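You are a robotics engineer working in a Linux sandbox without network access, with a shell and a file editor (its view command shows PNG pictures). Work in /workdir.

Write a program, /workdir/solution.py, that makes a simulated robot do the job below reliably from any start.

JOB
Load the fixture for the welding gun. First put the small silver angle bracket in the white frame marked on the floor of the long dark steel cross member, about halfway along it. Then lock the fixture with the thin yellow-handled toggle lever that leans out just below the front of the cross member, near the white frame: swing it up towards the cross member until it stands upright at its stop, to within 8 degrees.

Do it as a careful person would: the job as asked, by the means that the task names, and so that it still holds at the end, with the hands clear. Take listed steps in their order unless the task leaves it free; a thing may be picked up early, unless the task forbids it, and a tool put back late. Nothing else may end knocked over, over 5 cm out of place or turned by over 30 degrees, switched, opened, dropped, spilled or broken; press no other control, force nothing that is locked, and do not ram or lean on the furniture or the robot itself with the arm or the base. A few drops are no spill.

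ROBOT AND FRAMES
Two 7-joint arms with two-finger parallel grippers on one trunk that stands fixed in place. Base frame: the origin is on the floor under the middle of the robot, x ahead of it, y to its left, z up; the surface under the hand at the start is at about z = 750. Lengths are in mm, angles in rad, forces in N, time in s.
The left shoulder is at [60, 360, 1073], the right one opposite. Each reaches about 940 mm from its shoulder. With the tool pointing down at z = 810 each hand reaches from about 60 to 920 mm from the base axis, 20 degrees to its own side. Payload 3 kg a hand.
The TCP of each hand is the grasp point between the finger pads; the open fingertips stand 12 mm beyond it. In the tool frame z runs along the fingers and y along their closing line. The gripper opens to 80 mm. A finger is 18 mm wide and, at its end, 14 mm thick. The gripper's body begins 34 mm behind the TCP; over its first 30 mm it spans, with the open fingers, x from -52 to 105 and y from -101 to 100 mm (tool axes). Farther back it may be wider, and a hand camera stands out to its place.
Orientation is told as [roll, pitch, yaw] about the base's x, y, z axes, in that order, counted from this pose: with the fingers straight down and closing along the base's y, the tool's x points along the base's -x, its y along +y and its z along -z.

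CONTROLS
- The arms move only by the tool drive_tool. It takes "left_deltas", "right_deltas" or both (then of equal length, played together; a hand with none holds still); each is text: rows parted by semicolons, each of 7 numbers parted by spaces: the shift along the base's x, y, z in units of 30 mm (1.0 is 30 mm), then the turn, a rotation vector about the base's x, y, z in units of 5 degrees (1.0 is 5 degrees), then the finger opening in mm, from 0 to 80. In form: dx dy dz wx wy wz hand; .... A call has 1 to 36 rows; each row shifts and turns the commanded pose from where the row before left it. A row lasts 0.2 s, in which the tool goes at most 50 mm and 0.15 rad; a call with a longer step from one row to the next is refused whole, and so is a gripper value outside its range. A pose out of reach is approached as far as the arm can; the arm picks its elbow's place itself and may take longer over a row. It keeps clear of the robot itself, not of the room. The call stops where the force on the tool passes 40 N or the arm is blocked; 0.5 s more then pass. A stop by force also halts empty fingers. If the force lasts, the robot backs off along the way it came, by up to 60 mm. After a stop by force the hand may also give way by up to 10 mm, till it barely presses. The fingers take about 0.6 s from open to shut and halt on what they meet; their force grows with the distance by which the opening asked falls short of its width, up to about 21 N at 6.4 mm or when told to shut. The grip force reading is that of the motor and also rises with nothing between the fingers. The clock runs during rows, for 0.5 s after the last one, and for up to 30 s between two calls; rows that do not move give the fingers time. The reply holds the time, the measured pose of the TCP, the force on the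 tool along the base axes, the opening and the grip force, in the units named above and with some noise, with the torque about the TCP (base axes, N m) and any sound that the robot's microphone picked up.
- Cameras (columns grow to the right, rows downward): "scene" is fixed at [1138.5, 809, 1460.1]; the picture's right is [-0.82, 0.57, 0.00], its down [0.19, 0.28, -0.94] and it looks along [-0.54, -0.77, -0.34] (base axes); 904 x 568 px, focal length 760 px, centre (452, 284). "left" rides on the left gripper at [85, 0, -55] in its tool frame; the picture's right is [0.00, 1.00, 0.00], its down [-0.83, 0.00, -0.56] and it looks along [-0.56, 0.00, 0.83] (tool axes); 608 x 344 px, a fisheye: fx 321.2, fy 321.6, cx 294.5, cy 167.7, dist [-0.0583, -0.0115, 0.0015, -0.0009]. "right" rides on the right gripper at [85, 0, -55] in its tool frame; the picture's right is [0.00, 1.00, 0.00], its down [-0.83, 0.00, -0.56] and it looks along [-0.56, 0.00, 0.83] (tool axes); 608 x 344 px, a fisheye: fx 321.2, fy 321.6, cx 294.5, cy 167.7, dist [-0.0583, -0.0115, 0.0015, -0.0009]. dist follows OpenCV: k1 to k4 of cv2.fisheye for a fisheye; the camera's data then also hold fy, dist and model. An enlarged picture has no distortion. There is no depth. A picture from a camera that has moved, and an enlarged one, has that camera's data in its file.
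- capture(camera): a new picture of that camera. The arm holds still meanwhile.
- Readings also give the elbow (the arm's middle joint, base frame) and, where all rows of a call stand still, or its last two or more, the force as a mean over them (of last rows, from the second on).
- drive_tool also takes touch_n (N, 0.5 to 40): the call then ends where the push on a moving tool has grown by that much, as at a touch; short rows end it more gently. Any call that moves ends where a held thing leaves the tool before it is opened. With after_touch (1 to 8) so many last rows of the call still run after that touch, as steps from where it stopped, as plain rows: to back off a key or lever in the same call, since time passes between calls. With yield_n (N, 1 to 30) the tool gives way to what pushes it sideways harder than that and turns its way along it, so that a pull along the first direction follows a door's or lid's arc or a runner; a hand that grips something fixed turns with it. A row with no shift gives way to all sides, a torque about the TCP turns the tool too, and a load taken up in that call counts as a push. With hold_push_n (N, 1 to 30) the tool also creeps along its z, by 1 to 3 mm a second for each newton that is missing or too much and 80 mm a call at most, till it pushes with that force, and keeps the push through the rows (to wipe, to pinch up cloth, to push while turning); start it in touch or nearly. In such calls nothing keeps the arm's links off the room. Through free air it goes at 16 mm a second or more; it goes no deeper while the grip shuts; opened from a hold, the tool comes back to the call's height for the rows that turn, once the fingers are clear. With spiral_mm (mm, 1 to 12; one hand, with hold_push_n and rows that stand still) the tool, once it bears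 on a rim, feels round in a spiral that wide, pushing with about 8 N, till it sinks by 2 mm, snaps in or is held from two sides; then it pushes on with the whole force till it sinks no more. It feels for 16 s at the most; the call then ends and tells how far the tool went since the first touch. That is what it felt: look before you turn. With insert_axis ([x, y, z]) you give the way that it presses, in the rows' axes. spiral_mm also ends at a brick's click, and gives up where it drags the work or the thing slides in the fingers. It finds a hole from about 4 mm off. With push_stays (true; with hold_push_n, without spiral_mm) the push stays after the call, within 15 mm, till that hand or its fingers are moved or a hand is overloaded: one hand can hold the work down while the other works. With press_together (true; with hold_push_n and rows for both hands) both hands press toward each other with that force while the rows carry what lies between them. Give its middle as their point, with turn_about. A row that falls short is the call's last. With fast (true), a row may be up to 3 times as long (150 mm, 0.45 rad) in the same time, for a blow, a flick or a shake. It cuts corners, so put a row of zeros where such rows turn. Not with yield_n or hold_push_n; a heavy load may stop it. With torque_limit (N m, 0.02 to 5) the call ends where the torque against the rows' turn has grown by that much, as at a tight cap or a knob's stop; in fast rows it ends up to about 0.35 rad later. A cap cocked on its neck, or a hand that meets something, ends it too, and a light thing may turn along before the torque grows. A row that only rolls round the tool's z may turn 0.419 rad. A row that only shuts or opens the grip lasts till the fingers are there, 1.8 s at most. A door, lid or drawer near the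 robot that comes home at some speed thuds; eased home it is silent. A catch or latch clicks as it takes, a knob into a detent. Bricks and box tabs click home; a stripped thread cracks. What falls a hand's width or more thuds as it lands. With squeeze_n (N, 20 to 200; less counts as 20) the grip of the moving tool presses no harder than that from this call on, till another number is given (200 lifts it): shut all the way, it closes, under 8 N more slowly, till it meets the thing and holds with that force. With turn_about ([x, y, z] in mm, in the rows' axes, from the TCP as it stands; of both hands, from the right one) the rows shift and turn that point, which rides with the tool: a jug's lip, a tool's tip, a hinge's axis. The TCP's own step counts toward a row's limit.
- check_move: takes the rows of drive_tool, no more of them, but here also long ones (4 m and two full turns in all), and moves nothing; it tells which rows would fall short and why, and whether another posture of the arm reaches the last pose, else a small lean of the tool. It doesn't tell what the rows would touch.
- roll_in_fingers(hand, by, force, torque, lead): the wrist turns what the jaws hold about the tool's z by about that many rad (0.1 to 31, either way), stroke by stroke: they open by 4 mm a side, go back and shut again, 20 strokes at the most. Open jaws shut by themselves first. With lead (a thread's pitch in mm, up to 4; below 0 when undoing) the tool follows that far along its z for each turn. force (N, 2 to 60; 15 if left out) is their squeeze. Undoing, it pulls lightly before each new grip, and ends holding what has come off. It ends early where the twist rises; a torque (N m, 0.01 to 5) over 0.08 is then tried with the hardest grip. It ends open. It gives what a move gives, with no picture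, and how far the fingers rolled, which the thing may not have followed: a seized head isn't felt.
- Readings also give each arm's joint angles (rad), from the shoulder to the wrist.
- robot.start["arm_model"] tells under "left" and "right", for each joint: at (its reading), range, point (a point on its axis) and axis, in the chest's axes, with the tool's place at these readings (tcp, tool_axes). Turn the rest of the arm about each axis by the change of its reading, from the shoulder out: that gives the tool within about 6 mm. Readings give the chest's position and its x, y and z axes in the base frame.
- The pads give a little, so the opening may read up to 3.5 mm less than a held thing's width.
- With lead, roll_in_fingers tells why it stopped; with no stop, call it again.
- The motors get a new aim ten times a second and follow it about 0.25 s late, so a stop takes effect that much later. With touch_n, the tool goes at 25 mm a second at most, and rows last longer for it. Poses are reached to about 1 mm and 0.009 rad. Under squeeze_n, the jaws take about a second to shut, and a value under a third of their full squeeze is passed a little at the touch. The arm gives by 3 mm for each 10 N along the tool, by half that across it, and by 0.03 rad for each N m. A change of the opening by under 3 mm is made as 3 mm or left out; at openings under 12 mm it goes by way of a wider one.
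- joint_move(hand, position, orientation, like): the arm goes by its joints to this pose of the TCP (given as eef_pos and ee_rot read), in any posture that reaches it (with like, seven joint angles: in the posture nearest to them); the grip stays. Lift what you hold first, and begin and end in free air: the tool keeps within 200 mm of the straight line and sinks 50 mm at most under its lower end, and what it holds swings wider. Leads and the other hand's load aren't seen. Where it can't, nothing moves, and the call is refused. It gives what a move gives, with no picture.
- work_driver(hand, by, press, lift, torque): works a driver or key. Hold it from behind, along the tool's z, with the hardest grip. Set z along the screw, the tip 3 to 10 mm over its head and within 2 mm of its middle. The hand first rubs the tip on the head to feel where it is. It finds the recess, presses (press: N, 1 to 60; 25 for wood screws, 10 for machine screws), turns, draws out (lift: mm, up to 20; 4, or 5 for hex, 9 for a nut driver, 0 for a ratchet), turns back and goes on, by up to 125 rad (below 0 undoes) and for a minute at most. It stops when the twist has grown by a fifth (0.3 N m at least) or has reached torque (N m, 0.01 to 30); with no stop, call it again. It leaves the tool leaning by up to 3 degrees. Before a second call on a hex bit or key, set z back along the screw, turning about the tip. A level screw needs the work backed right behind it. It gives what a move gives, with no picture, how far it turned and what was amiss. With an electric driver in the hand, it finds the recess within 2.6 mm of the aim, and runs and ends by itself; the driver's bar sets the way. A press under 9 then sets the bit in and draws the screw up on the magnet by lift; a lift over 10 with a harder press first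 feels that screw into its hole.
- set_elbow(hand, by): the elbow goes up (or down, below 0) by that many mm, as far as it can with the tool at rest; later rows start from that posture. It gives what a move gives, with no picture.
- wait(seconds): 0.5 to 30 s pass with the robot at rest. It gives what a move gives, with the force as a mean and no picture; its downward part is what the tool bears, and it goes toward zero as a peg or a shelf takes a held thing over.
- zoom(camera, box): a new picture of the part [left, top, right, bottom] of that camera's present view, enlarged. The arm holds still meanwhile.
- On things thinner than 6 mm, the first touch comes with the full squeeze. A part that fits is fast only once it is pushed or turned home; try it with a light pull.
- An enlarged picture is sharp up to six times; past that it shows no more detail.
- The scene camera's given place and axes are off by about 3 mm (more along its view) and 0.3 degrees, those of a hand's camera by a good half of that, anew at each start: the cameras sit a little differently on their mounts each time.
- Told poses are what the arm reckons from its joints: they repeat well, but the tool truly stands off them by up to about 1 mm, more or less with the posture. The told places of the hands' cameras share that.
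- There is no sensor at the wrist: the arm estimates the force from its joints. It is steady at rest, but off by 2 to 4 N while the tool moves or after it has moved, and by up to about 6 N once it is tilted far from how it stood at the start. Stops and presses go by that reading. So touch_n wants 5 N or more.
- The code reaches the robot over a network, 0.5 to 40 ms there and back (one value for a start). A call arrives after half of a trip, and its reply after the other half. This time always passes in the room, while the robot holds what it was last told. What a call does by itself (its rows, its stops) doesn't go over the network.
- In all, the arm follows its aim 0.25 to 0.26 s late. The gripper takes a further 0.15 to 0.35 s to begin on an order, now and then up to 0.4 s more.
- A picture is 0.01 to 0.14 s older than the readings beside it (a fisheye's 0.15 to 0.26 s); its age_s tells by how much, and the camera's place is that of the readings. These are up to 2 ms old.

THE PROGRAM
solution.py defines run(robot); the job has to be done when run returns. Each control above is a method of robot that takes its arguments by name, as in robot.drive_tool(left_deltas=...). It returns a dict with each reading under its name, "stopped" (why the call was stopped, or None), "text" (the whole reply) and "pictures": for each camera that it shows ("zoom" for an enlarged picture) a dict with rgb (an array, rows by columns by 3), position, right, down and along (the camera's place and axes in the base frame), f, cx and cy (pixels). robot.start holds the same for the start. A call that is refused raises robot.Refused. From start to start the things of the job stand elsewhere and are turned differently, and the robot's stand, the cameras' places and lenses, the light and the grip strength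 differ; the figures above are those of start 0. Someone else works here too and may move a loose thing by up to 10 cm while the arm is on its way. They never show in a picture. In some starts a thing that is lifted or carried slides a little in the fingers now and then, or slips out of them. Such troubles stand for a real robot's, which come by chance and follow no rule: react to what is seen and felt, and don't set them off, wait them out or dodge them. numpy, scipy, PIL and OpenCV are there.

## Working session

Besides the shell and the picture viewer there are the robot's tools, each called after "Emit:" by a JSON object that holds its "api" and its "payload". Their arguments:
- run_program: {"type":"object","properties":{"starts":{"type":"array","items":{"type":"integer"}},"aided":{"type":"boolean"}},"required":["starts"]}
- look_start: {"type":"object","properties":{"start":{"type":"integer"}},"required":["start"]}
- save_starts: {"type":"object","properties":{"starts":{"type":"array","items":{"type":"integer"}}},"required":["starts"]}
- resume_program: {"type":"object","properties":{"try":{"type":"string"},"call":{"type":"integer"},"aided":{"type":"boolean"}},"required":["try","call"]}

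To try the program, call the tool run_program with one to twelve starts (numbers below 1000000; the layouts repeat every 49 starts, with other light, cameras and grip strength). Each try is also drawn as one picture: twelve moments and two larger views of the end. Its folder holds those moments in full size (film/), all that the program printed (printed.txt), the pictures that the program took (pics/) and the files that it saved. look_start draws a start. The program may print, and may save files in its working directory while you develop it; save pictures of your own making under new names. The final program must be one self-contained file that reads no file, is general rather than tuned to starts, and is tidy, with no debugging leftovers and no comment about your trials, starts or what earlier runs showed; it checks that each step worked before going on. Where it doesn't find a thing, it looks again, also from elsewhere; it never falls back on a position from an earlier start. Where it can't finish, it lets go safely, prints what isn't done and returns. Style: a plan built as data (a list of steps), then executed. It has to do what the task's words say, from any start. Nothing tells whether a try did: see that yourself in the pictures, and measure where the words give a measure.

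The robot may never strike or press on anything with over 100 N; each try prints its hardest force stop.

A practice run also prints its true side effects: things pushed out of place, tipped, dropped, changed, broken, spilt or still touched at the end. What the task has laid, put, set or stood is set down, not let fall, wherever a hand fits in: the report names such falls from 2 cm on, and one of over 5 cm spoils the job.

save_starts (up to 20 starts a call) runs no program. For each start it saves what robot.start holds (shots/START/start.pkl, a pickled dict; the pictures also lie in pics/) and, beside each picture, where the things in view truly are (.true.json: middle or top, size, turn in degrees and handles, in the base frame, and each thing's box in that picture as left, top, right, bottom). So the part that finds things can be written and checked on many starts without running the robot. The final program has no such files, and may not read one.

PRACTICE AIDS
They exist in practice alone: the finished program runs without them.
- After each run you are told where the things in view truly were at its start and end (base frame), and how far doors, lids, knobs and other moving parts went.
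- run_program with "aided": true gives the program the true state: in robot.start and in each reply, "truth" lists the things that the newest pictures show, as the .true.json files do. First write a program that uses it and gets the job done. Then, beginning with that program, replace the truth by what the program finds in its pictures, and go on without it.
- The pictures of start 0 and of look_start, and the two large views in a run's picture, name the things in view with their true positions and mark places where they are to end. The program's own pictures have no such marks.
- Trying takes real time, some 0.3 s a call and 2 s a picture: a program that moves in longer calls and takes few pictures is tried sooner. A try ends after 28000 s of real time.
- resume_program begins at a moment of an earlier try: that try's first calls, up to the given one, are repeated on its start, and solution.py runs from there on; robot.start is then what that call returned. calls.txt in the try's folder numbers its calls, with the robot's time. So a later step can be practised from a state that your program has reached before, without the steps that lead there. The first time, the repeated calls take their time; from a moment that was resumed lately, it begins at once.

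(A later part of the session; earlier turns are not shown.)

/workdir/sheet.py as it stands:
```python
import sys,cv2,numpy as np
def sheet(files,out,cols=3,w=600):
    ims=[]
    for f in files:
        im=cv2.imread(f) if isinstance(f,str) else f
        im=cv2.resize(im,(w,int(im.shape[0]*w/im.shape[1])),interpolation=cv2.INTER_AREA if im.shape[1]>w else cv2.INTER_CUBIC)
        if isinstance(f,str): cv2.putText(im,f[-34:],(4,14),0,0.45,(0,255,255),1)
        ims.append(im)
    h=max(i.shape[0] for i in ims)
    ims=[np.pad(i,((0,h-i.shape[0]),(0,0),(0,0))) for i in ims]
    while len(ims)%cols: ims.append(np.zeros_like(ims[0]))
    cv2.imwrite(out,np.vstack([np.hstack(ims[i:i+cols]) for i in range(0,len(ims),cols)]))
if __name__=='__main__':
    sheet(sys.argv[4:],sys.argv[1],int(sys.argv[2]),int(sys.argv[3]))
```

View /workdir/v/a.png

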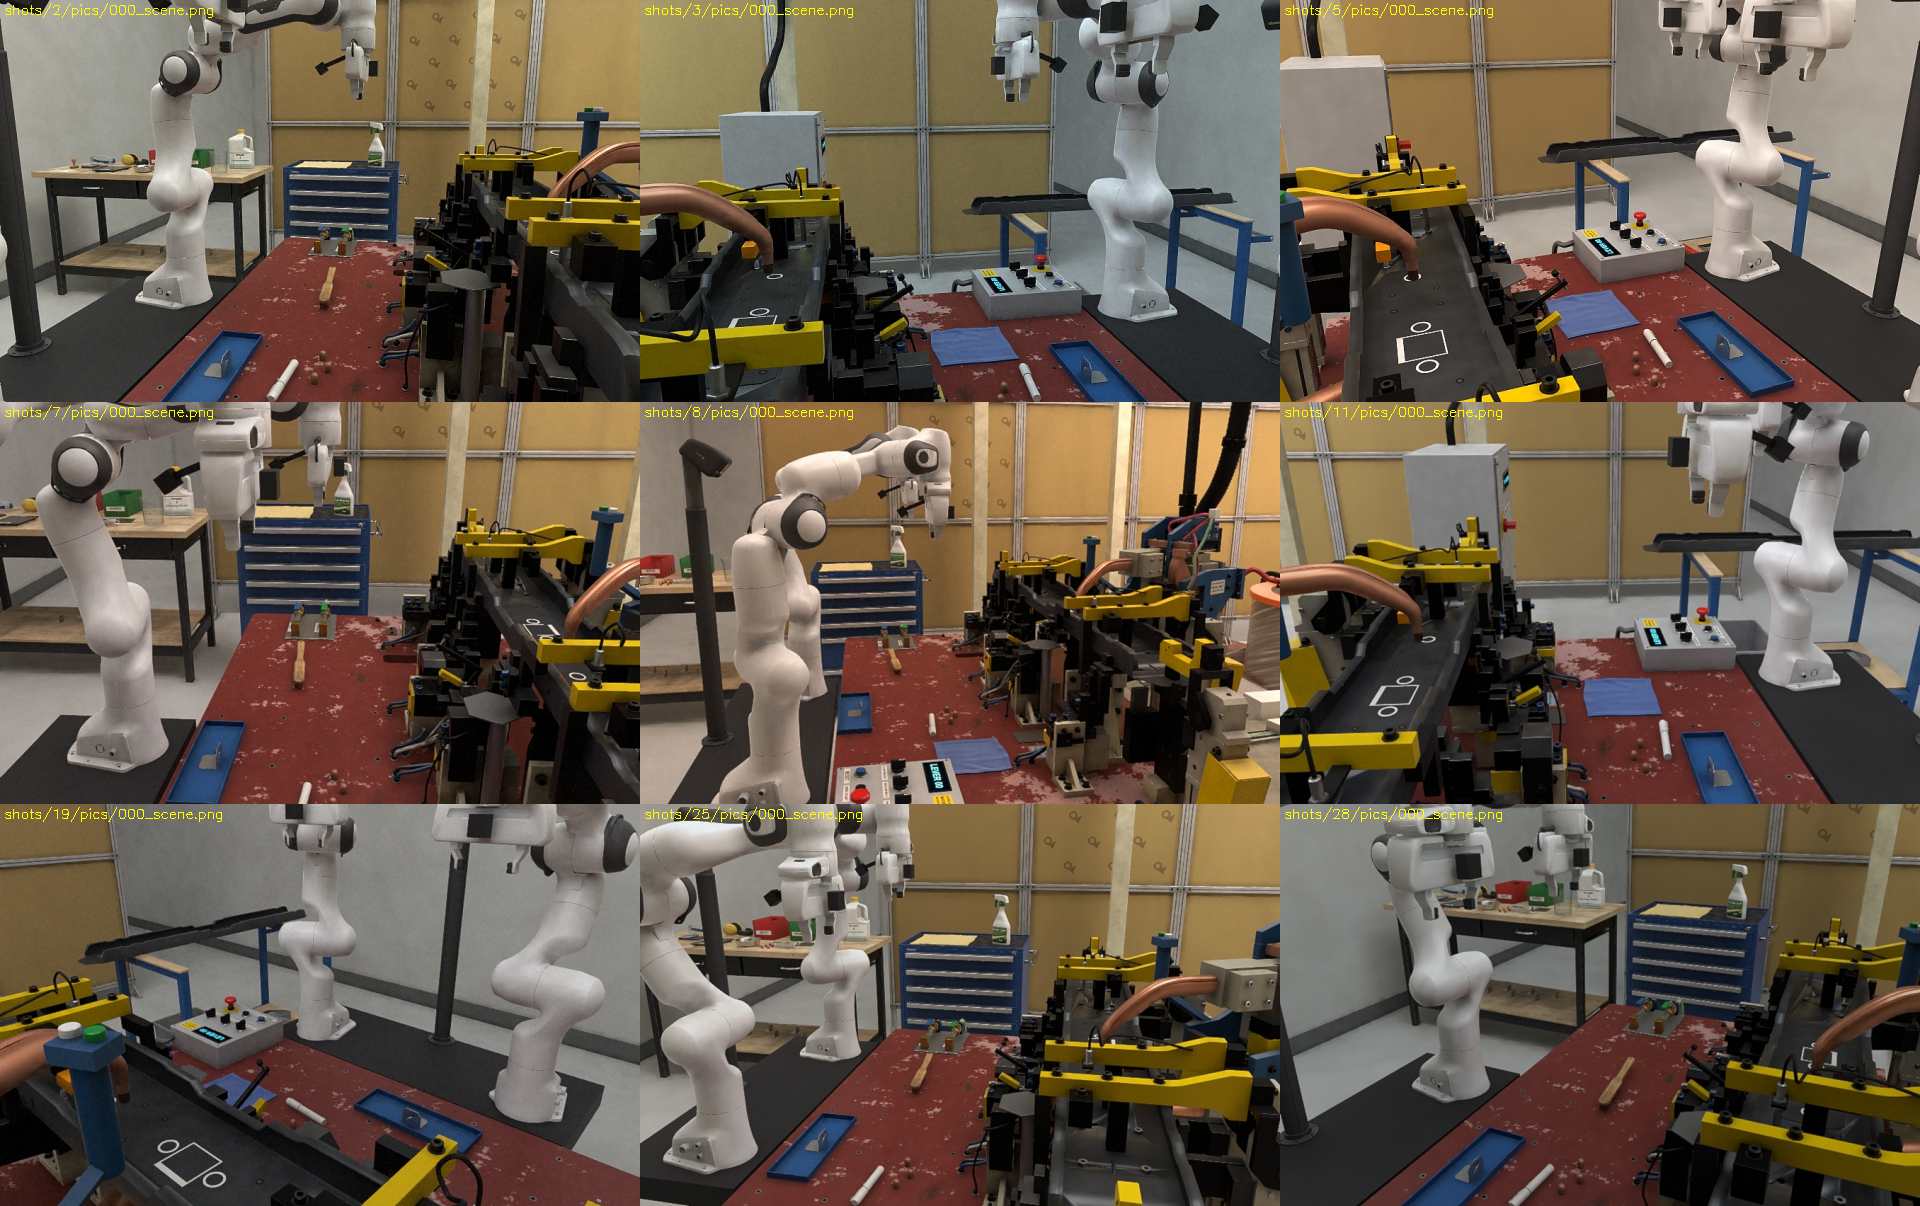

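View /workdir/v/b.png

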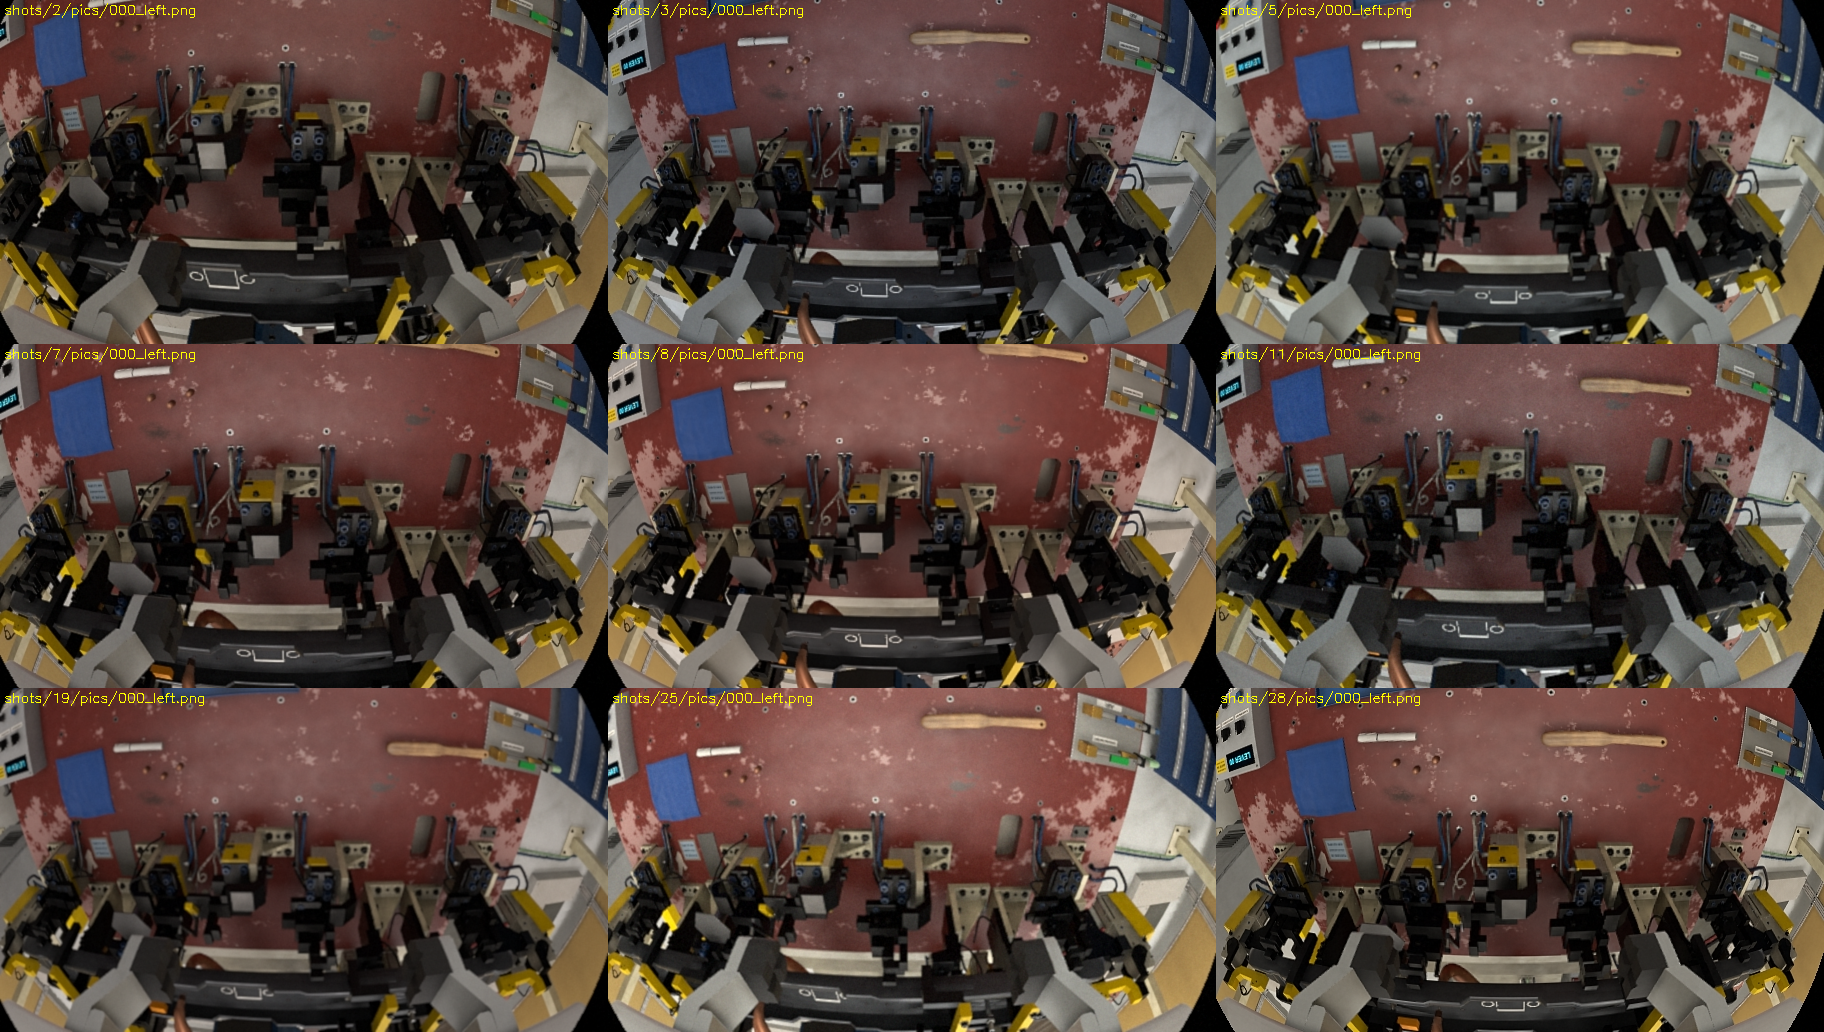

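```bash
cd /workdir; cat > lib.py <<'E'
import numpy as np, cv2, pickle
from scipy.spatial.transform import Rotation as Rot
R0=np.diag([-1.,1.,-1.])
def rot_of(rpy): return Rot.from_euler('xyz',rpy).as_matrix()@R0
def rpy_of(R): return Rot.from_matrix(R@R0.T).as_euler('xyz')
def tool(tilt=0,head=0,spin=0):
    "tool z leans by tilt towards heading head; spin about own z (deg)"
    return (Rot.from_euler('z',head,degrees=True)*Rot.from_euler('y',-tilt,degrees=True)*Rot.from_euler('z',spin,degrees=True)).as_matrix()@R0
def project(c,P):
    d=np.atleast_2d(P).astype(float)-np.array(c['position'])
    x,y,z=d@np.array(c['right']),d@np.array(c['down']),d@np.array(c['along'])
    if c.get('model')=='fisheye':
        r=np.hypot(x,y)+1e-9; t=np.arctan2(r,z); k=c['dist']
        td=t*(1+k[0]*t**2+k[1]*t**4+k[2]*t**6+k[3]*t**8)
        return np.c_[c['cx']+c['f']*td*x/r,c['cy']+c['fy']*td*y/r]
    return np.c_[c['cx']+c['f']*x/z,c['cy']+c.get('fy',c['f'])*y/z]
def rays(c,uv):
    uv=np.atleast_2d(uv).astype(float)
    a=(uv[:,0]-c['cx'])/c['f']; b=(uv[:,1]-c['cy'])/c.get('fy',c['f'])
    if c.get('model')=='fisheye':
        td=np.hypot(a,b)+1e-9; t=td.copy(); k=c['dist']
        for _ in range(12): t=td/(1+k[0]*t**2+k[1]*t**4+k[2]*t**6+k[3]*t**8)
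        v=np.c_[np.sin(t)*a/td,np.sin(t)*b/td,np.cos(t)]
    else: v=np.c_[a,b,np.ones_like(a)]
    v=v@np.array([c['right'],c['down'],c['along']]); return v/np.linalg.norm(v,axis=1)[:,None]
def onz(c,uv,z):
    v=rays(c,uv); p=np.array(c['position']); return p+v*((z-p[2])/v[:,2])[:,None]
def tri(obs):
    A=np.zeros((3,3));b=np.zeros(3);L=[]
    for c,uv in obs:
        v=rays(c,uv)[0];M=np.eye(3)-np.outer(v,v);p=np.array(c['position']);A+=M;b+=M@p;L.append((M,p))
    X=np.linalg.solve(A,b); return X,[round(float(np.linalg.norm(M@(X-p))),1) for M,p in L]
class Drv:
    def __init__(s,robot): s.r=robot; s.last=robot.start; s.g={'left':80,'right':80}
    def pose(s,h): return np.array(s.last[h+'_eef_pos']),rot_of(s.last[h+'_ee_rot'])
    def rows(s,h,p,R,step=45,turn=0.14):
        p0,Ra=s.pose(h); p=p0 if p is None else np.array(p,float); R=Ra if R is None else R
        w=Rot.from_matrix(R@Ra.T).as_rotvec(); d=p-p0
        n=int(max(1,np.ceil(np.linalg.norm(d)/step),np.ceil(np.linalg.norm(w)/turn)))
        return [list(d/n/30)+list(np.degrees(w)/n/5)+[s.g[h]]]*n
    def go(s,h,p=None,R=None,g=None,step=45,**kw):
        if g is not None: s.g[h]=g
        rows=s.rows(h,p,R,step)
        for i in range(0,len(rows),36):
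            s.last=s.r.drive_tool(**{h+'_deltas':';'.join(' '.join('%.4f'%v for v in r) for r in rows[i:i+36])},**kw)
            if s.last['stopped']: break
        s.show(h); return s.last
    def show(s,h):
        l=s.last; print(h,'t',l['t'],l[h+'_eef_pos'],np.degrees(l[h+'_ee_rot']).round(1),'F',l[h+'_ft_force'],'o',l[h+'_opening'],'q',l[h+'_joint angles'],l['stopped'],list(l.get('pictures',{})))
    def jm(s,h,p,R,like=None):
        kw={} if like is None else {'like':[float(v) for v in like]}
        s.last=s.r.joint_move(hand=h,position=[float(v) for v in p],orientation=[float(v) for v in rpy_of(R)],**kw); s.show(h); return s.last
    def cap(s,c): return s.r.capture(camera=c)['pictures'][c]
    def zoomat(s,c,pic,P,w):
        u,v=project(pic,P)[0]; H,W=pic['rgb'].shape[:2]; h=w*H/W
        u=np.clip(u,w/2,W-w/2); v=np.clip(v,h/2,H-h/2)
        return s.r.zoom(camera=c,box=[int(u-w/2),int(v-h/2),int(u+w/2),int(v+h/2)])['pictures']['zoom']
E
cat > mk.sh <<'E'
#!/bin/sh
cat lib.py $1 > solution.py
E
chmod +x mk.sh
cat > e1.py <<'E'
def run(robot):
    d=Drv(robot); sc=robot.start['pictures']['scene']
    d.zoomat('scene',sc,[320,-85,775],150)
    d.zoomat('scene',sc,[790,116,980],200)
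    d.zoomat('scene',sc,[970,220,1043],300)
    for p,R in (([650,220,1300],tool(0)),([700,116,1200],tool(0)),([780,220,1250],tool(10)),([600,116,1100],tool(20)),([600,250,1100],tool(25,-30)),([600,0,1100],tool(25,30))):
        r=d.go('left',p,R)
        if p[1]==220 and p[0]==650: print(r['text']); d.go('right',[400,-400,1300])
        pic=d.cap('left')
        d.zoomat('left',pic,[790,116,980],200)
        d.zoomat('left',pic,[970,220,1043],300)
    d.go('left',[400,300,1200],tool(0))
    for p,R in (([330,-85,950],tool(0)),([330,-120,900],tool(0,60))):
        d.go('right',p,R); pic=d.cap('right'); d.zoomat('right',pic,[320,-85,775],200)
E
./mk.sh e1.py
```

```text
(no output)
```

Emit:
{"api": "run_program", "payload": {"starts": [0], "aided": true}}

```text
start 0: the program ran to its end; ended at 22 s after 35 calls; force stops 0; side effects: none; picture: runs/005_start0/film.png
truly, at the start (base frame, mm): reinforcing bracket middle [320.0, -85.0, 775.0], turned -90.0 degrees; white frame in the cross member top [970.0, 220.0, 1043.0], turned -90.0 degrees; yellow toggle lever middle [779.0, 116.0, 992.0], turned to 60.0 degrees (shut 0.0, open 60.0)
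truly, at the end (base frame, mm): reinforcing bracket middle [320.0, -85.0, 775.0], turned -90.0 degrees; white frame in the cross member top [970.0, 220.0, 1043.0], turned -90.0 degrees; yellow toggle lever middle [779.0, 116.0, 992.0], turned to 60.0 degrees (shut 0.0, open 60.0); blue bracket tray middle [320.0, -85.0, 759.0], turned -90.0 degrees; marker pen middle [468.0, -40.0, 759.0], turned -95.0 degrees; worn electrode cap middle [530.0, -25.0, 761.0], turned -90.0 degrees; worn electrode cap middle [550.0, 20.0, 761.0], turned -90.0 degrees; shop rag middle [553.0, -247.0, 753.0], its own corners [[456.0, -153.0, 753.0], [457.0, -338.0, 753.0], [643.0, -338.0, 755.0], [643.0, -153.0, 753.0]], 100% lying open; worn electrode cap middle [530.0, 65.0, 761.0], turned -90.0 degrees; clamp switch middle [341.0, -430.0, 839.0], turned to 0.0 degrees (shut 0.0, open 60.0); blue reset button middle [255.0, -430.0, 834.0], slid to -0.0 (shut 0.0, open 4.0); weld switch middle [341.0, -505.0, 839.0], turned to 0.0 degrees (shut 0.0, open 60.0); zero count button middle [255.0, -505.0, 834.0], slid to -0.0 (shut 0.0, open 4.0); wire brush middle [475.0, 385.0, 770.0], turned -86.0 degrees
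truly, parts that move: yellow toggle lever turns from 0 (shut) to 60 (open) degrees: 60 at the start, 60 to 60 on the way, 60 at the end; inner right clamp arm turns from -3 (shut) to 100 (open) degrees: -0.4 at the start, -0.4 to -0.4 on the way, -0.4 at the end; green weld button slides from 0 (shut) to 4 (open) mm: -0 at the start, -0 to -0 on the way, -0 at the end; white jaw button slides from 0 (shut) to 4 (open) mm: -0 at the start, -0 to -0 on the way, -0 at the end; inner left clamp arm turns from -3 (shut) to 100 (open) degrees: -0.4 at the start, -0.4 to -0.4 on the way, -0.4 at the end; clamp switch turns from 0 (shut) to 60 (open) degrees: 0 at the start, 0 to 0 on the way, 0 at the end; blue reset button slides from 0 (shut) to 4 (open) mm: -0 at the start, -0 to -0 on the way, -0 at the end; weld switch turns from 0 (shut) to 60 (open) degrees: 0 at the start, 0 to 0 on the way, 0 at the end
left t 2.7 [649.3, 221.6, 1300.2] [ 0.   0.  -0.1] F [-0.4, -0.5, 0.5] o 80.0 q [0.113, 0.232, 0.145, 1.173, -0.033, 1.738, 0.248] None []
t: 2.7
left_eef_pos: [649.3, 221.6, 1300.2]
left_ee_rot: [0.0, 0.0, -0.002]
left_ft_force: [-0.4, -0.5, 0.5]
left_moment: [0.04, 0.01, -0.09]
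left_opening: 80.0
left_grip_force: 0.0
left_joint angles: [0.113, 0.232, 0.145, 1.173, -0.033, 1.738, 0.248]
left_elbow: [210.1, 331.1, 1362.0]
right_eef_pos: [462.9, -143.8, 1347.0]
right_ee_rot: [0.0, 0.0, 0.0]
right_ft_force: [0.4, 0.4, 1.1]
right_moment: [-0.09, 0.16, 0.16]
right_opening: 80.0
right_grip_force: 0.0
right_joint angles: [0.237, -0.236, 0.208, 1.607, 0.051, 1.765, 0.449]
right_elbow: [60.2, -342.1, 1398.9]
left joints allow a turn about the tool's z of: [3.84, -1.745]
chest position: [-0.0, 0.0, 1073.0]
chest axes: [[1.0, -0.0001, 0.0001], [0.0001, 1.0, -0.0001], [-0.0001, 0.0001, 1.0]]
right t 4.5 [399.6, -399.5, 1300.1] [ 0.2 -0.1  0.1] F [-1.0, 1.1, -0.5] o 80.0 q [0.098, -0.63, -0.138, 2.068, -0.077, 1.698, -0.024] None []
left t 6.1 [699.6, 115.3, 1200.6] [ 0.   0.  -0.1] F [-0.7, 0.8, -0.1] o 80.0 q [0.239, 0.464, 0.185, 1.098, -0.082, 1.587, 0.403] None []
left t 8.3 [781.0, 219.4, 1250.1] [  0.  -10.1   0.2] F [0.3, 1.4, 1.3] o 80.0 q [0.143, 0.637, 0.127, 0.726, -0.117, 1.609, 0.227] None []
left t 10.3 [599.6, 115.8, 1100.0] [ -0.1 -20.1   0. ] F [-0.1, -0.4, 2.3] o 80.0 q [0.232, -0.035, 0.218, 2.133, -0.213, 0.735, 0.588] None []
left t 11.9 [600.3, 249.5, 1099.7] [  0. -25. -30.] F [0.2, 1.1, -0.6] o 80.0 q [0.225, -0.183, -0.042, 2.34, 0.244, 0.585, -0.517] None []
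left t 14.2 [600.7, 0.9, 1100.1] [  0.3 -24.9  30.1] F [-0.3, -0.9, 0.8] o 80.0 q [0.339, 0.227, 0.377, 1.773, -0.565, 1.077, 1.482] None []
left t 16.6 [399.5, 299.2, 1199.2] [-0.7  0.  -0.2] F [-1.6, 0.2, 0.4] o 80.0 q [0.237, -0.681, -0.049, 2.372, -0.019, 1.449, 0.197] None []
right t 19.4 [329.8, -85.8, 950.8] [-0.2  0.  -0.1] F [0.6, 0.1, 1.0] o 80.0 q [0.323, -0.33, 0.501, 2.733, 0.236, 0.716, 0.623] None []
right t 21.6 [329.6, -119.8, 898.9] [ 0.3 -0.2 60.1] F [0.4, 1.4, 0.0] o 80.0 q [0.454, -0.227, 0.302, 2.843, 0.148, 0.518, -0.429] None []
```

```bash
cd /workdir; ls runs/005_start0 runs/005_start0/pics | tr '\n' ' '; cat runs/005_start0/calls.txt | cut -c1-150 | head -12; P=runs/005_start0/pics; python3 sheet.py v/a.png 2 900 $(ls $P/*zoom*.png | head -3) $(ls $P/*zoom*.png | tail -2)
```

```text
runs/005_start0: calls.txt film film.png pics printed.txt solution.py  runs/005_start0/pics: 000_left.json 000_left.png 000_right.json 000_right.png 000_scene.json 000_scene.png 001_zoom.json 001_zoom.png 002_zoom.json 002_zoom.png 003_zoom.json 003_zoom.png 006_left.json 006_left.png 007_zoom.json 007_zoom.png 008_zoom.json 008_zoom.png 011_left.json 011_left.png 012_zoom.json 012_zoom.png 013_zoom.json 013_zoom.png 015_left.json 015_left.png 016_zoom.json 016_zoom.png 017_zoom.json 017_zoom.png 019_left.json 019_left.png 020_zoom.json 020_zoom.png 021_zoom.json 021_zoom.png 024_left.json 024_left.png 025_zoom.json 025_zoom.png 026_zoom.json 026_zoom.png 028_left.json 028_left.png 029_zoom.json 029_zoom.png 030_zoom.json 030_zoom.png 034_right.json 034_right.png 035_zoom.json 035_zoom.png 037_right.json 037_right.png 038_zoom.json 038_zoom.png 1 0.1 s zoom
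2 0.1 s zoom
3 0.2 s zoom
4 2.7 s drive_tool
5 4.5 s drive_tool
6 4.5 s capture
7 4.5 s zoom
8 4.6 s zoom
9 6.1 s drive_tool
10 6.1 s capture
11 6.1 s zoom
12 6.2 s zoom
```

View /workdir/v/a.png

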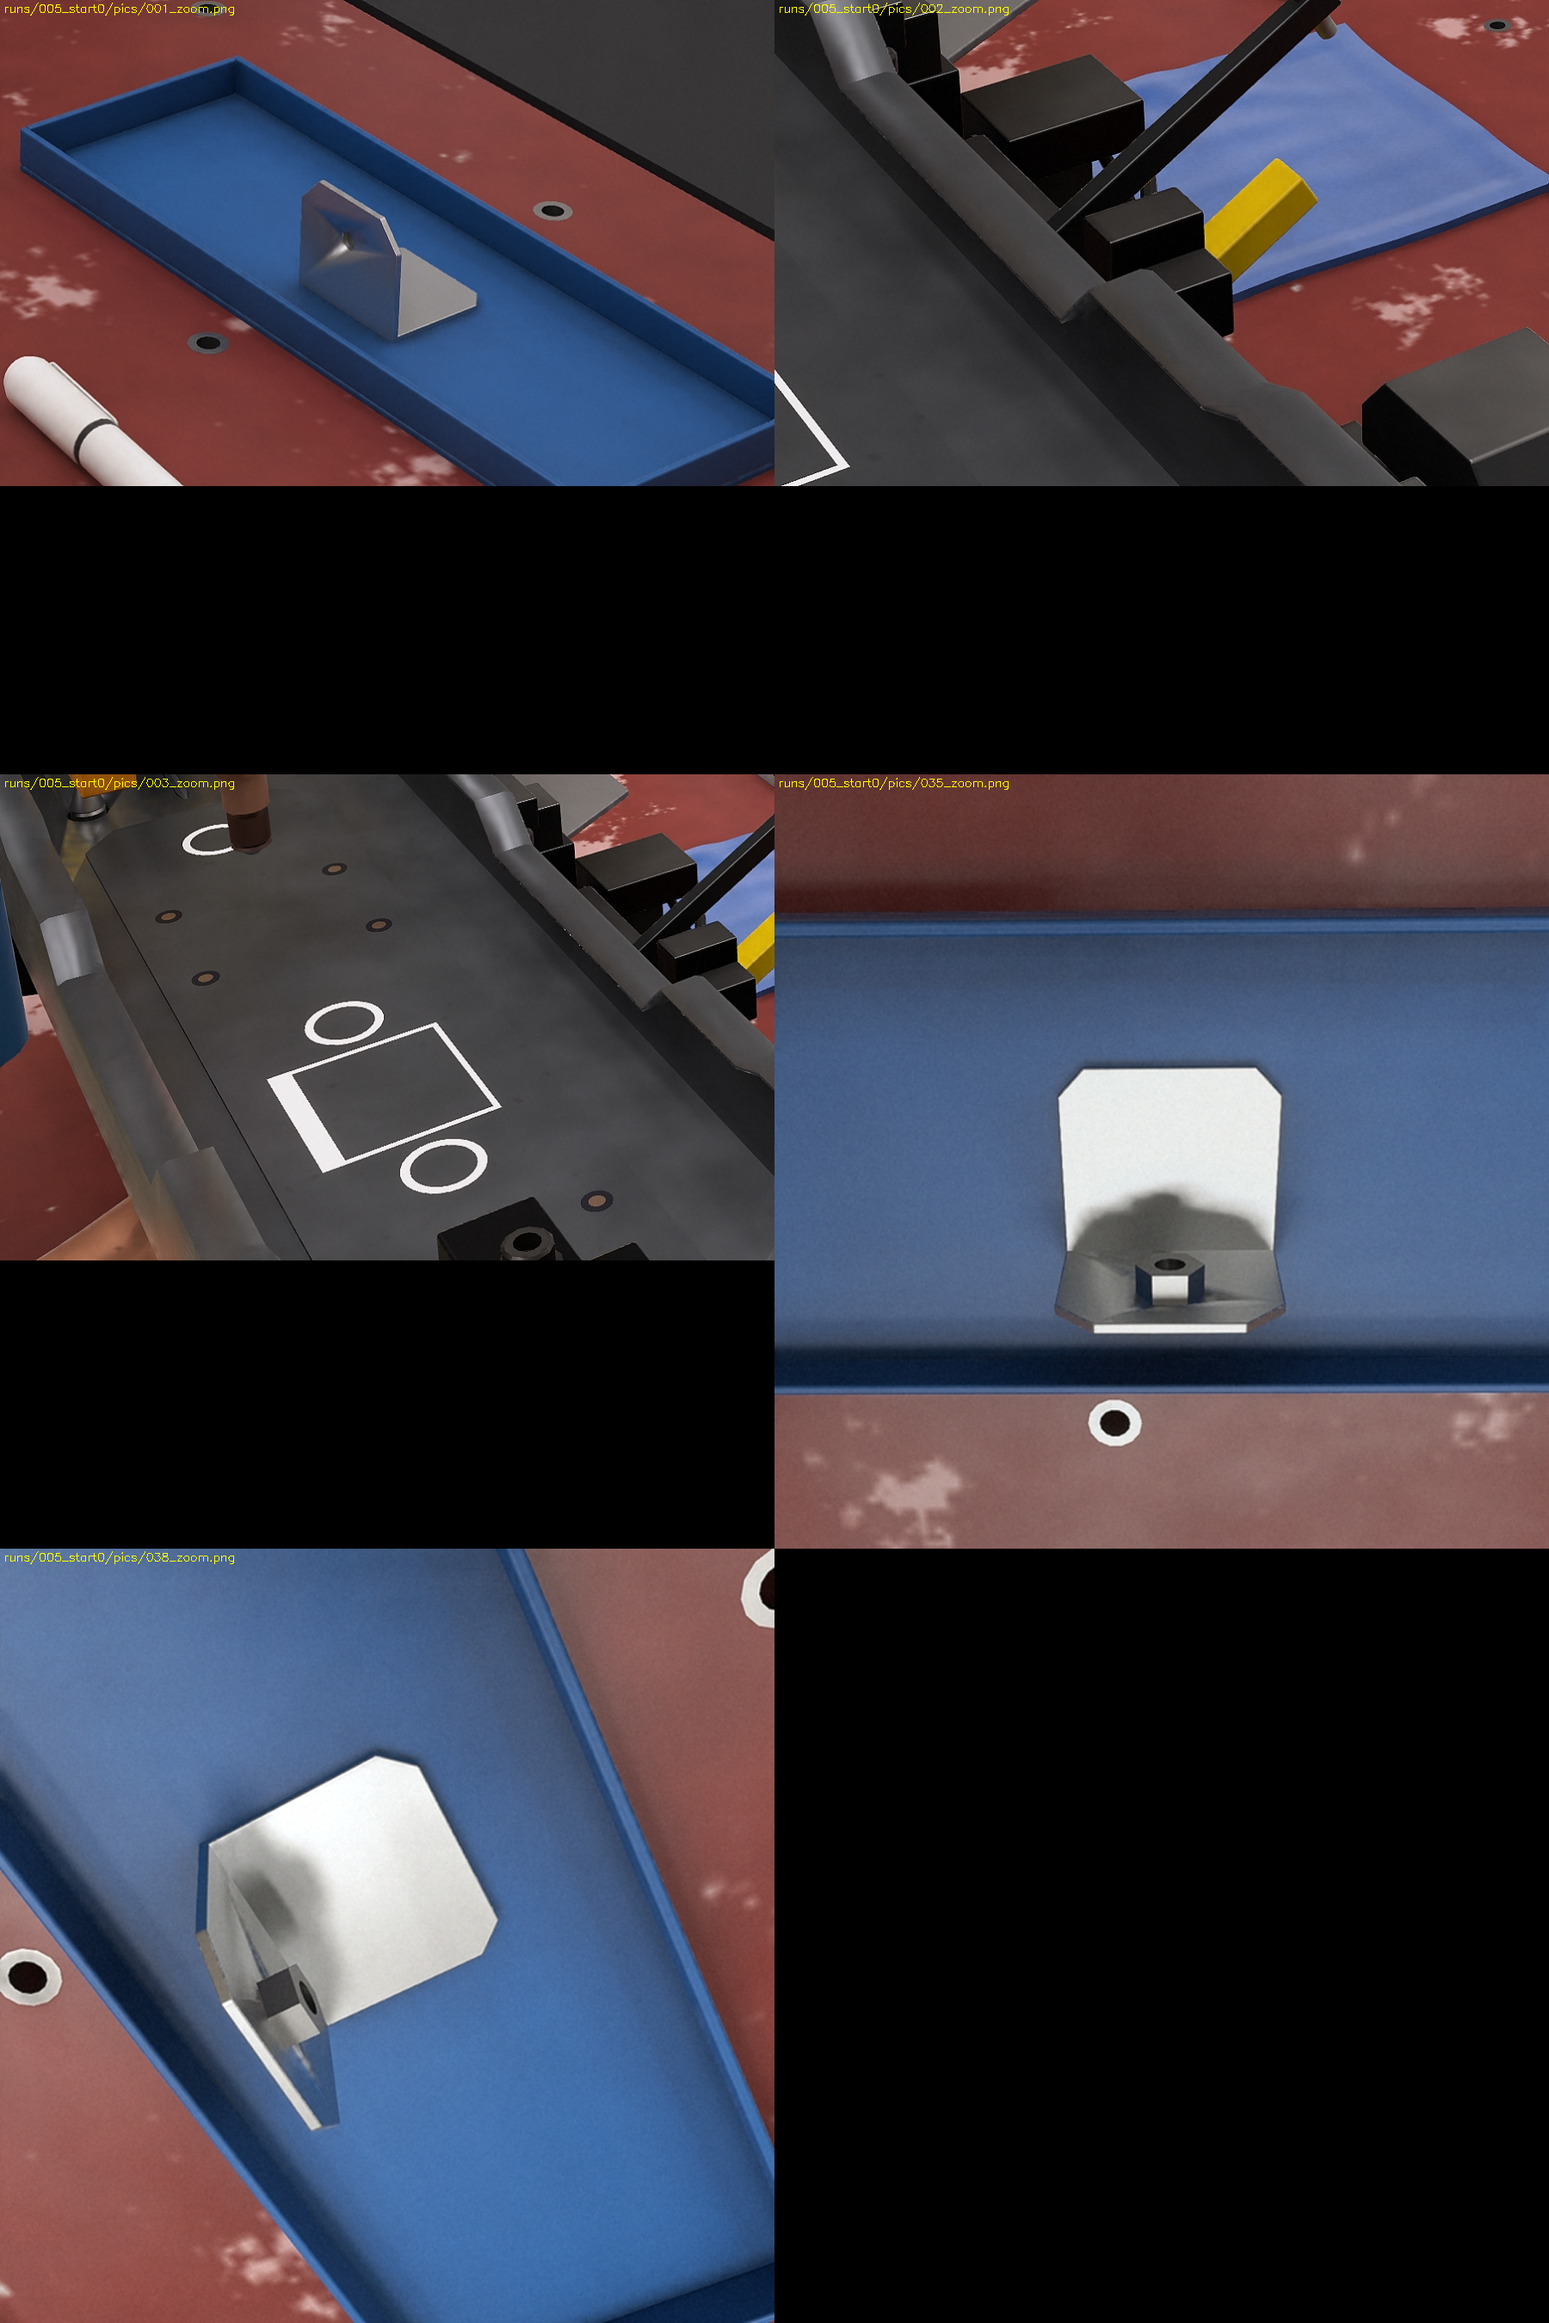

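```bash
cd /workdir; P=runs/005_start0/pics; python3 sheet.py v/a.png 3 608 $P/{006,011,015,019,024,028}_left.png;  python3 sheet.py v/b.png 3 560 $P/{007,012,016,020,025,029}_zoom.png; cat $P/007_zoom.json; python3 -c "
import cv2;print(cv2.imread('$P/007_zoom.png').shape,cv2.imread('$P/001_zoom.png').shape)"
```

```text
{"position": [563.8, 221.2, 1355.5], "right": [0.002, 1.0, -0.0016], "down": [0.8257, -0.0008, 0.564], "along": [0.564, -0.0024, -0.8257], "f": 846.3, "cx": 541.6, "cy": 361.1, "age_s": 0.217}(608, 608, 3) (568, 904, 3)
```

View /workdir/v/a.png

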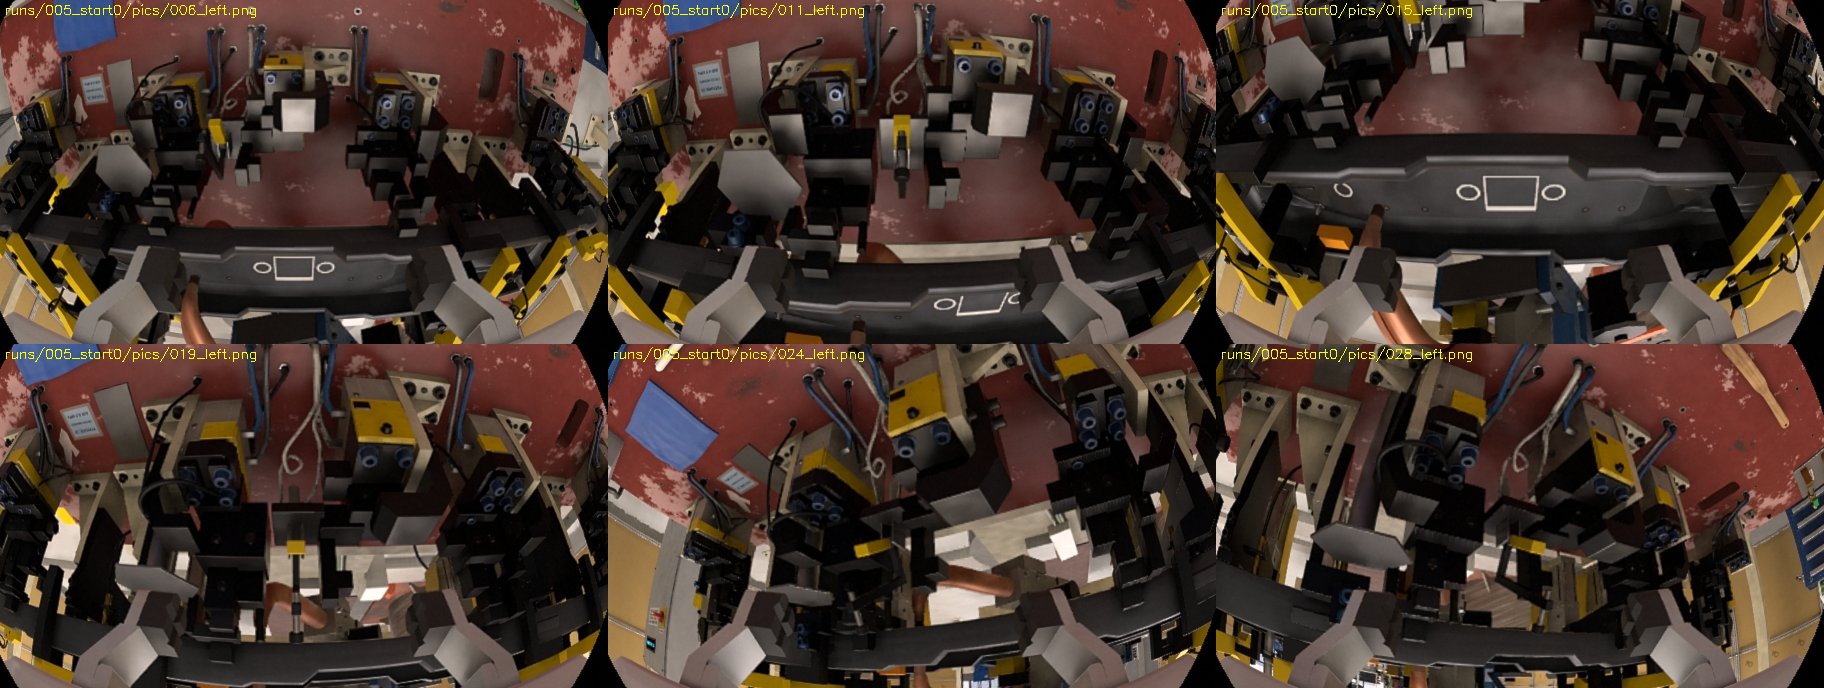

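View /workdir/v/b.png

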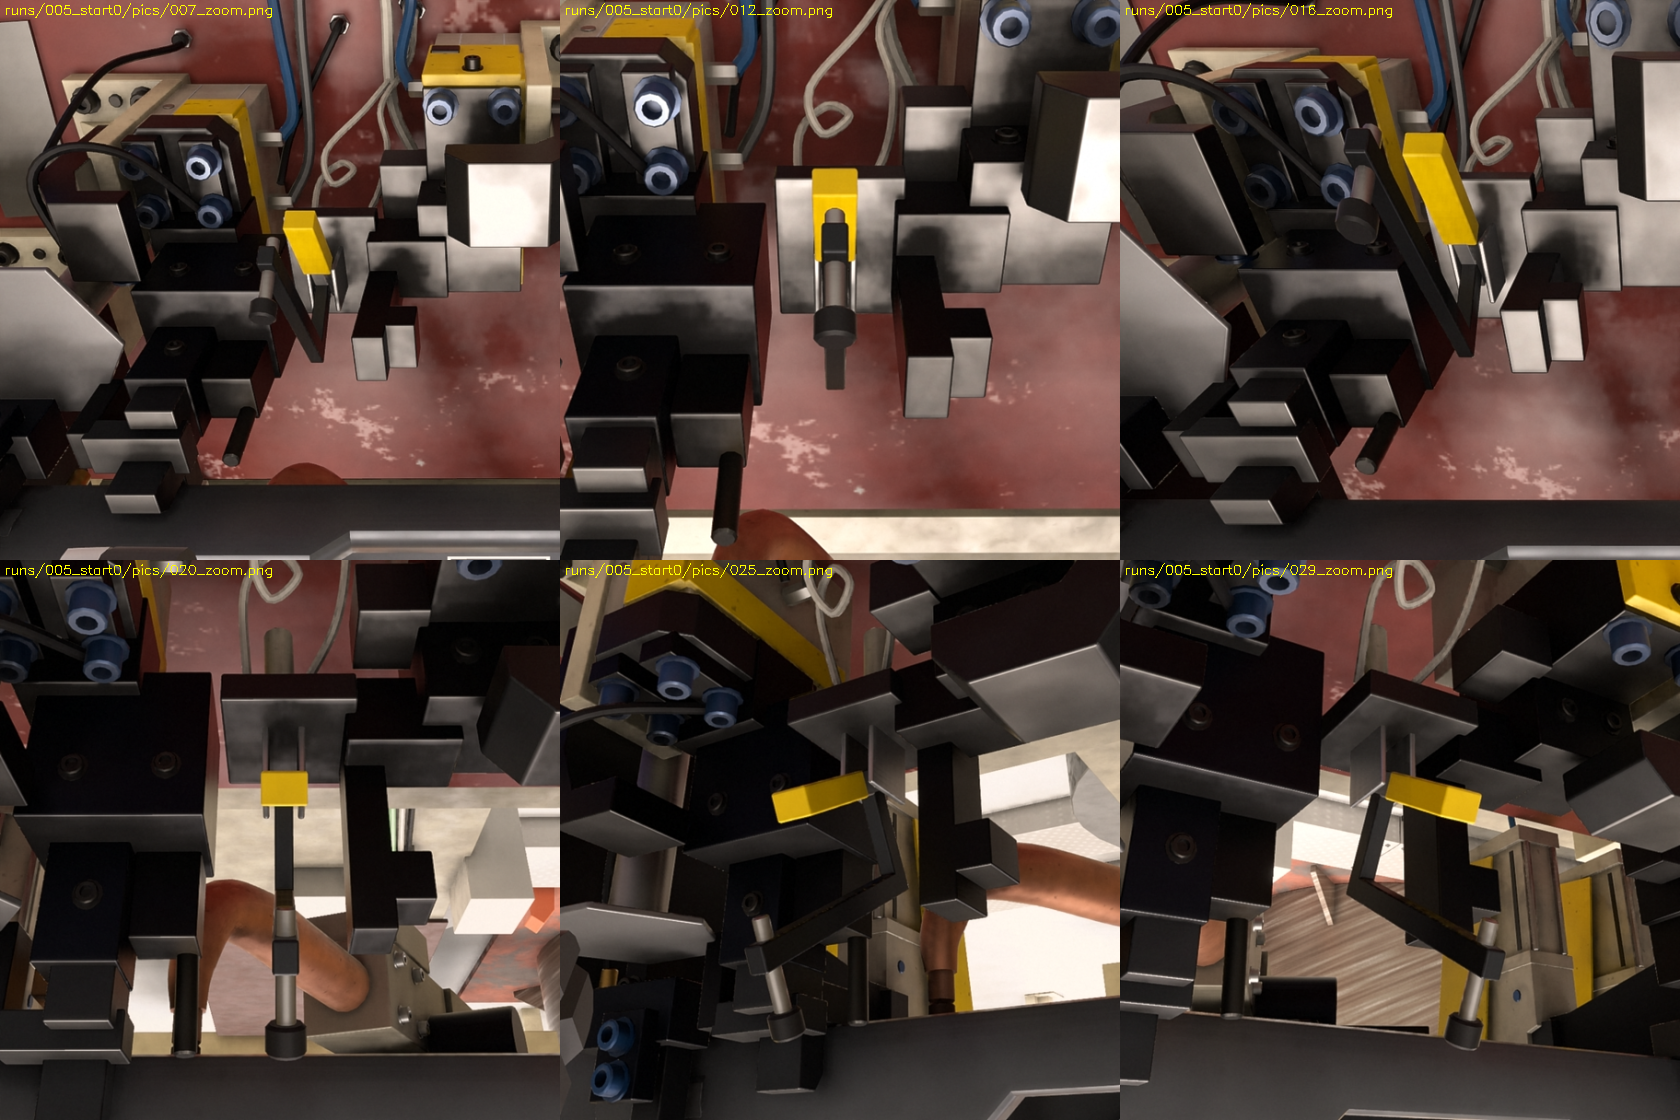

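```bash
cd /workdir; cat > t1.py <<'E'
from lib import *
import json
P='runs/005_start0/pics/'
def cam(n): return json.load(open(P+n+'.json'))
tiles={'007':(0,0),'012':(560,0),'016':(1120,0),'020':(0,560),'025':(560,560),'029':(1120,560)}
def T(name,**o):
    obs=[]
    for k,(u,v) in o.items():
        k=k[1:]; ox,oy=tiles[k]; obs.append((cam(k+'_zoom'),((u-ox)*608/560,(v-oy)*608/560)))
    X,e=tri(obs); d=X-[804,116,952]; a=np.radians(60)
    print(name,X.round(1),e,'lever r,off',round(-d[0]*np.sin(a)+d[2]*np.cos(a),1),round(d[0]*np.cos(a)+d[2]*np.sin(a),1))
T('tip low -y',_007=(286,211),_012=(813,170),_016=(1406,134),_020=(262,772),_025=(772,795))
T('tip low +y',_007=(315,211),_012=(857,170),_016=(1444,134),_020=(307,772),_029=(1481,793))
T('tip up -y',_007=(283,229),_012=(812,196),_016=(1403,156),_020=(261,805),_025=(779,823))
T('root up -y',_007=(304,275),_012=(816,261),_016=(1447,245),_029=(1386,798))
T('elbow',_007=(316,362),_012=(835,389),_016=(1465,356),_025=(905,890),_029=(1348,895))
T('spindle back',_007=(273,240),_012=(835,211),_016=(1372,128),_025=(760,918),_029=(1490,920),_020=(286,908))
T('pad',_007=(263,316),_012=(835,338),_016=(1356,228),_025=(787,1036),_029=(1463,1042),_020=(286,1054))
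T('arm end',_007=(266,256),_012=(835,238),_016=(1358,143),_025=(757,962),_029=(1492,965),_020=(286,957))
T('bright block -y front',_007=(469,164),_012=(1080,98),_016=(1641,84))
T('bright block -y rear',_007=(467,246),_012=(1068,221),_016=(1645,200))
T('tall1 -y rear',_007=(357,380),_012=(904,417),_016=(1511,372),_020=(352,953))
T('tall1 +y front',_007=(383,338),_012=(953,357),_016=(1542,312),_020=(396,928))
T('tall2 +y rear',_007=(416,367),_012=(985,397),_016=(1585,360),_020=(434,923))
T('left dark +y front',_007=(119,205),_016=(1188,132))
T('left dark +y rear',_007=(141,281),_016=(1236,237))
T('black block +y rear',_007=(262,291),_012=(757,286),_020=(205,815))
T('pin',_007=(232,460),_012=(724,537),_016=(1365,466),_020=(185,1053))
T('plate',_012=(777,179),_020=(221,700))
T('hex',_007=(123,345),_016=(1229,327))
E
python3 t1.py;  P=runs/005_start0/pics;python3 sheet.py v/b.png 3 608 $P/{008,013,017,021,026,030}_zoom.png
```

```text
tip low -y [742.8 108.3 981.1] [0.7, 1.6, 0.8, 1.1, 1.8] lever r,off 67.6 -5.4
tip low +y [742.7 123.1 980.8] [0.5, 0.8, 0.3, 1.7, 0.9] lever r,off 67.5 -5.8
tip up -y [748.4 108.2 990.7] [0.7, 1.7, 0.6, 1.0, 1.9] lever r,off 67.5 5.7
root up -y [789.2 107.8 966.5] [0.2, 1.1, 0.8, 0.6] lever r,off 20.1 5.1
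elbow [832.5 114.9 994.3] [1.3, 1.2, 1.6, 3.8, 2.1] lever r,off -3.6 50.9
spindle back [ 732.4  115.9 1033. ] [0.4, 1.5, 1.0, 1.9, 0.9, 1.5] lever r,off 102.5 34.3
pad [ 752.2  116.2 1068.5] [1.1, 1.6, 0.6, 1.6, 0.7, 1.4] lever r,off 103.1 75.0
arm end [ 733.3  115.9 1047.4] [0.7, 1.5, 0.7, 1.6, 0.7, 1.3] lever r,off 109.0 47.3
bright block -y front [727.8 203.7 953.3] [0.5, 1.7, 2.2] lever r,off 66.6 -37.0
bright block -y rear [768.8 202.9 970.1] [0.5, 0.2, 0.4] lever r,off 39.5 -1.9
tall1 -y rear [ 827.8  141.9 1015.5] [0.1, 1.7, 1.0, 2.3] lever r,off 11.1 66.9
tall1 +y front [ 800.9  158.3 1014. ] [0.3, 1.6, 1.0, 0.9] lever r,off 33.7 52.1
tall2 +y rear [ 827.7  174.5 1003.5] [1.1, 2.1, 0.9, 3.7] lever r,off 5.2 56.4
left dark +y front [742.9  15.7 973.2] [1.3, 1.3] lever r,off 63.6 -12.2
left dark +y rear [778.2  26.7 991.9] [0.0, 0.0] lever r,off 42.3 21.7
black block +y rear [797.9  83.8 969.8] [0.7, 0.7, 1.3] lever r,off 14.2 12.4
pin [ 858.5   75.1 1046.5] [0.6, 1.5, 1.0, 1.6] lever r,off 0.1 109.1
plate [768.6  91.  933.4] [0.7, 0.7] lever r,off 21.4 -33.8
hex [ 813.8   10.9 1001.4] [0.0, 0.0] lever r,off 16.2 47.7
```

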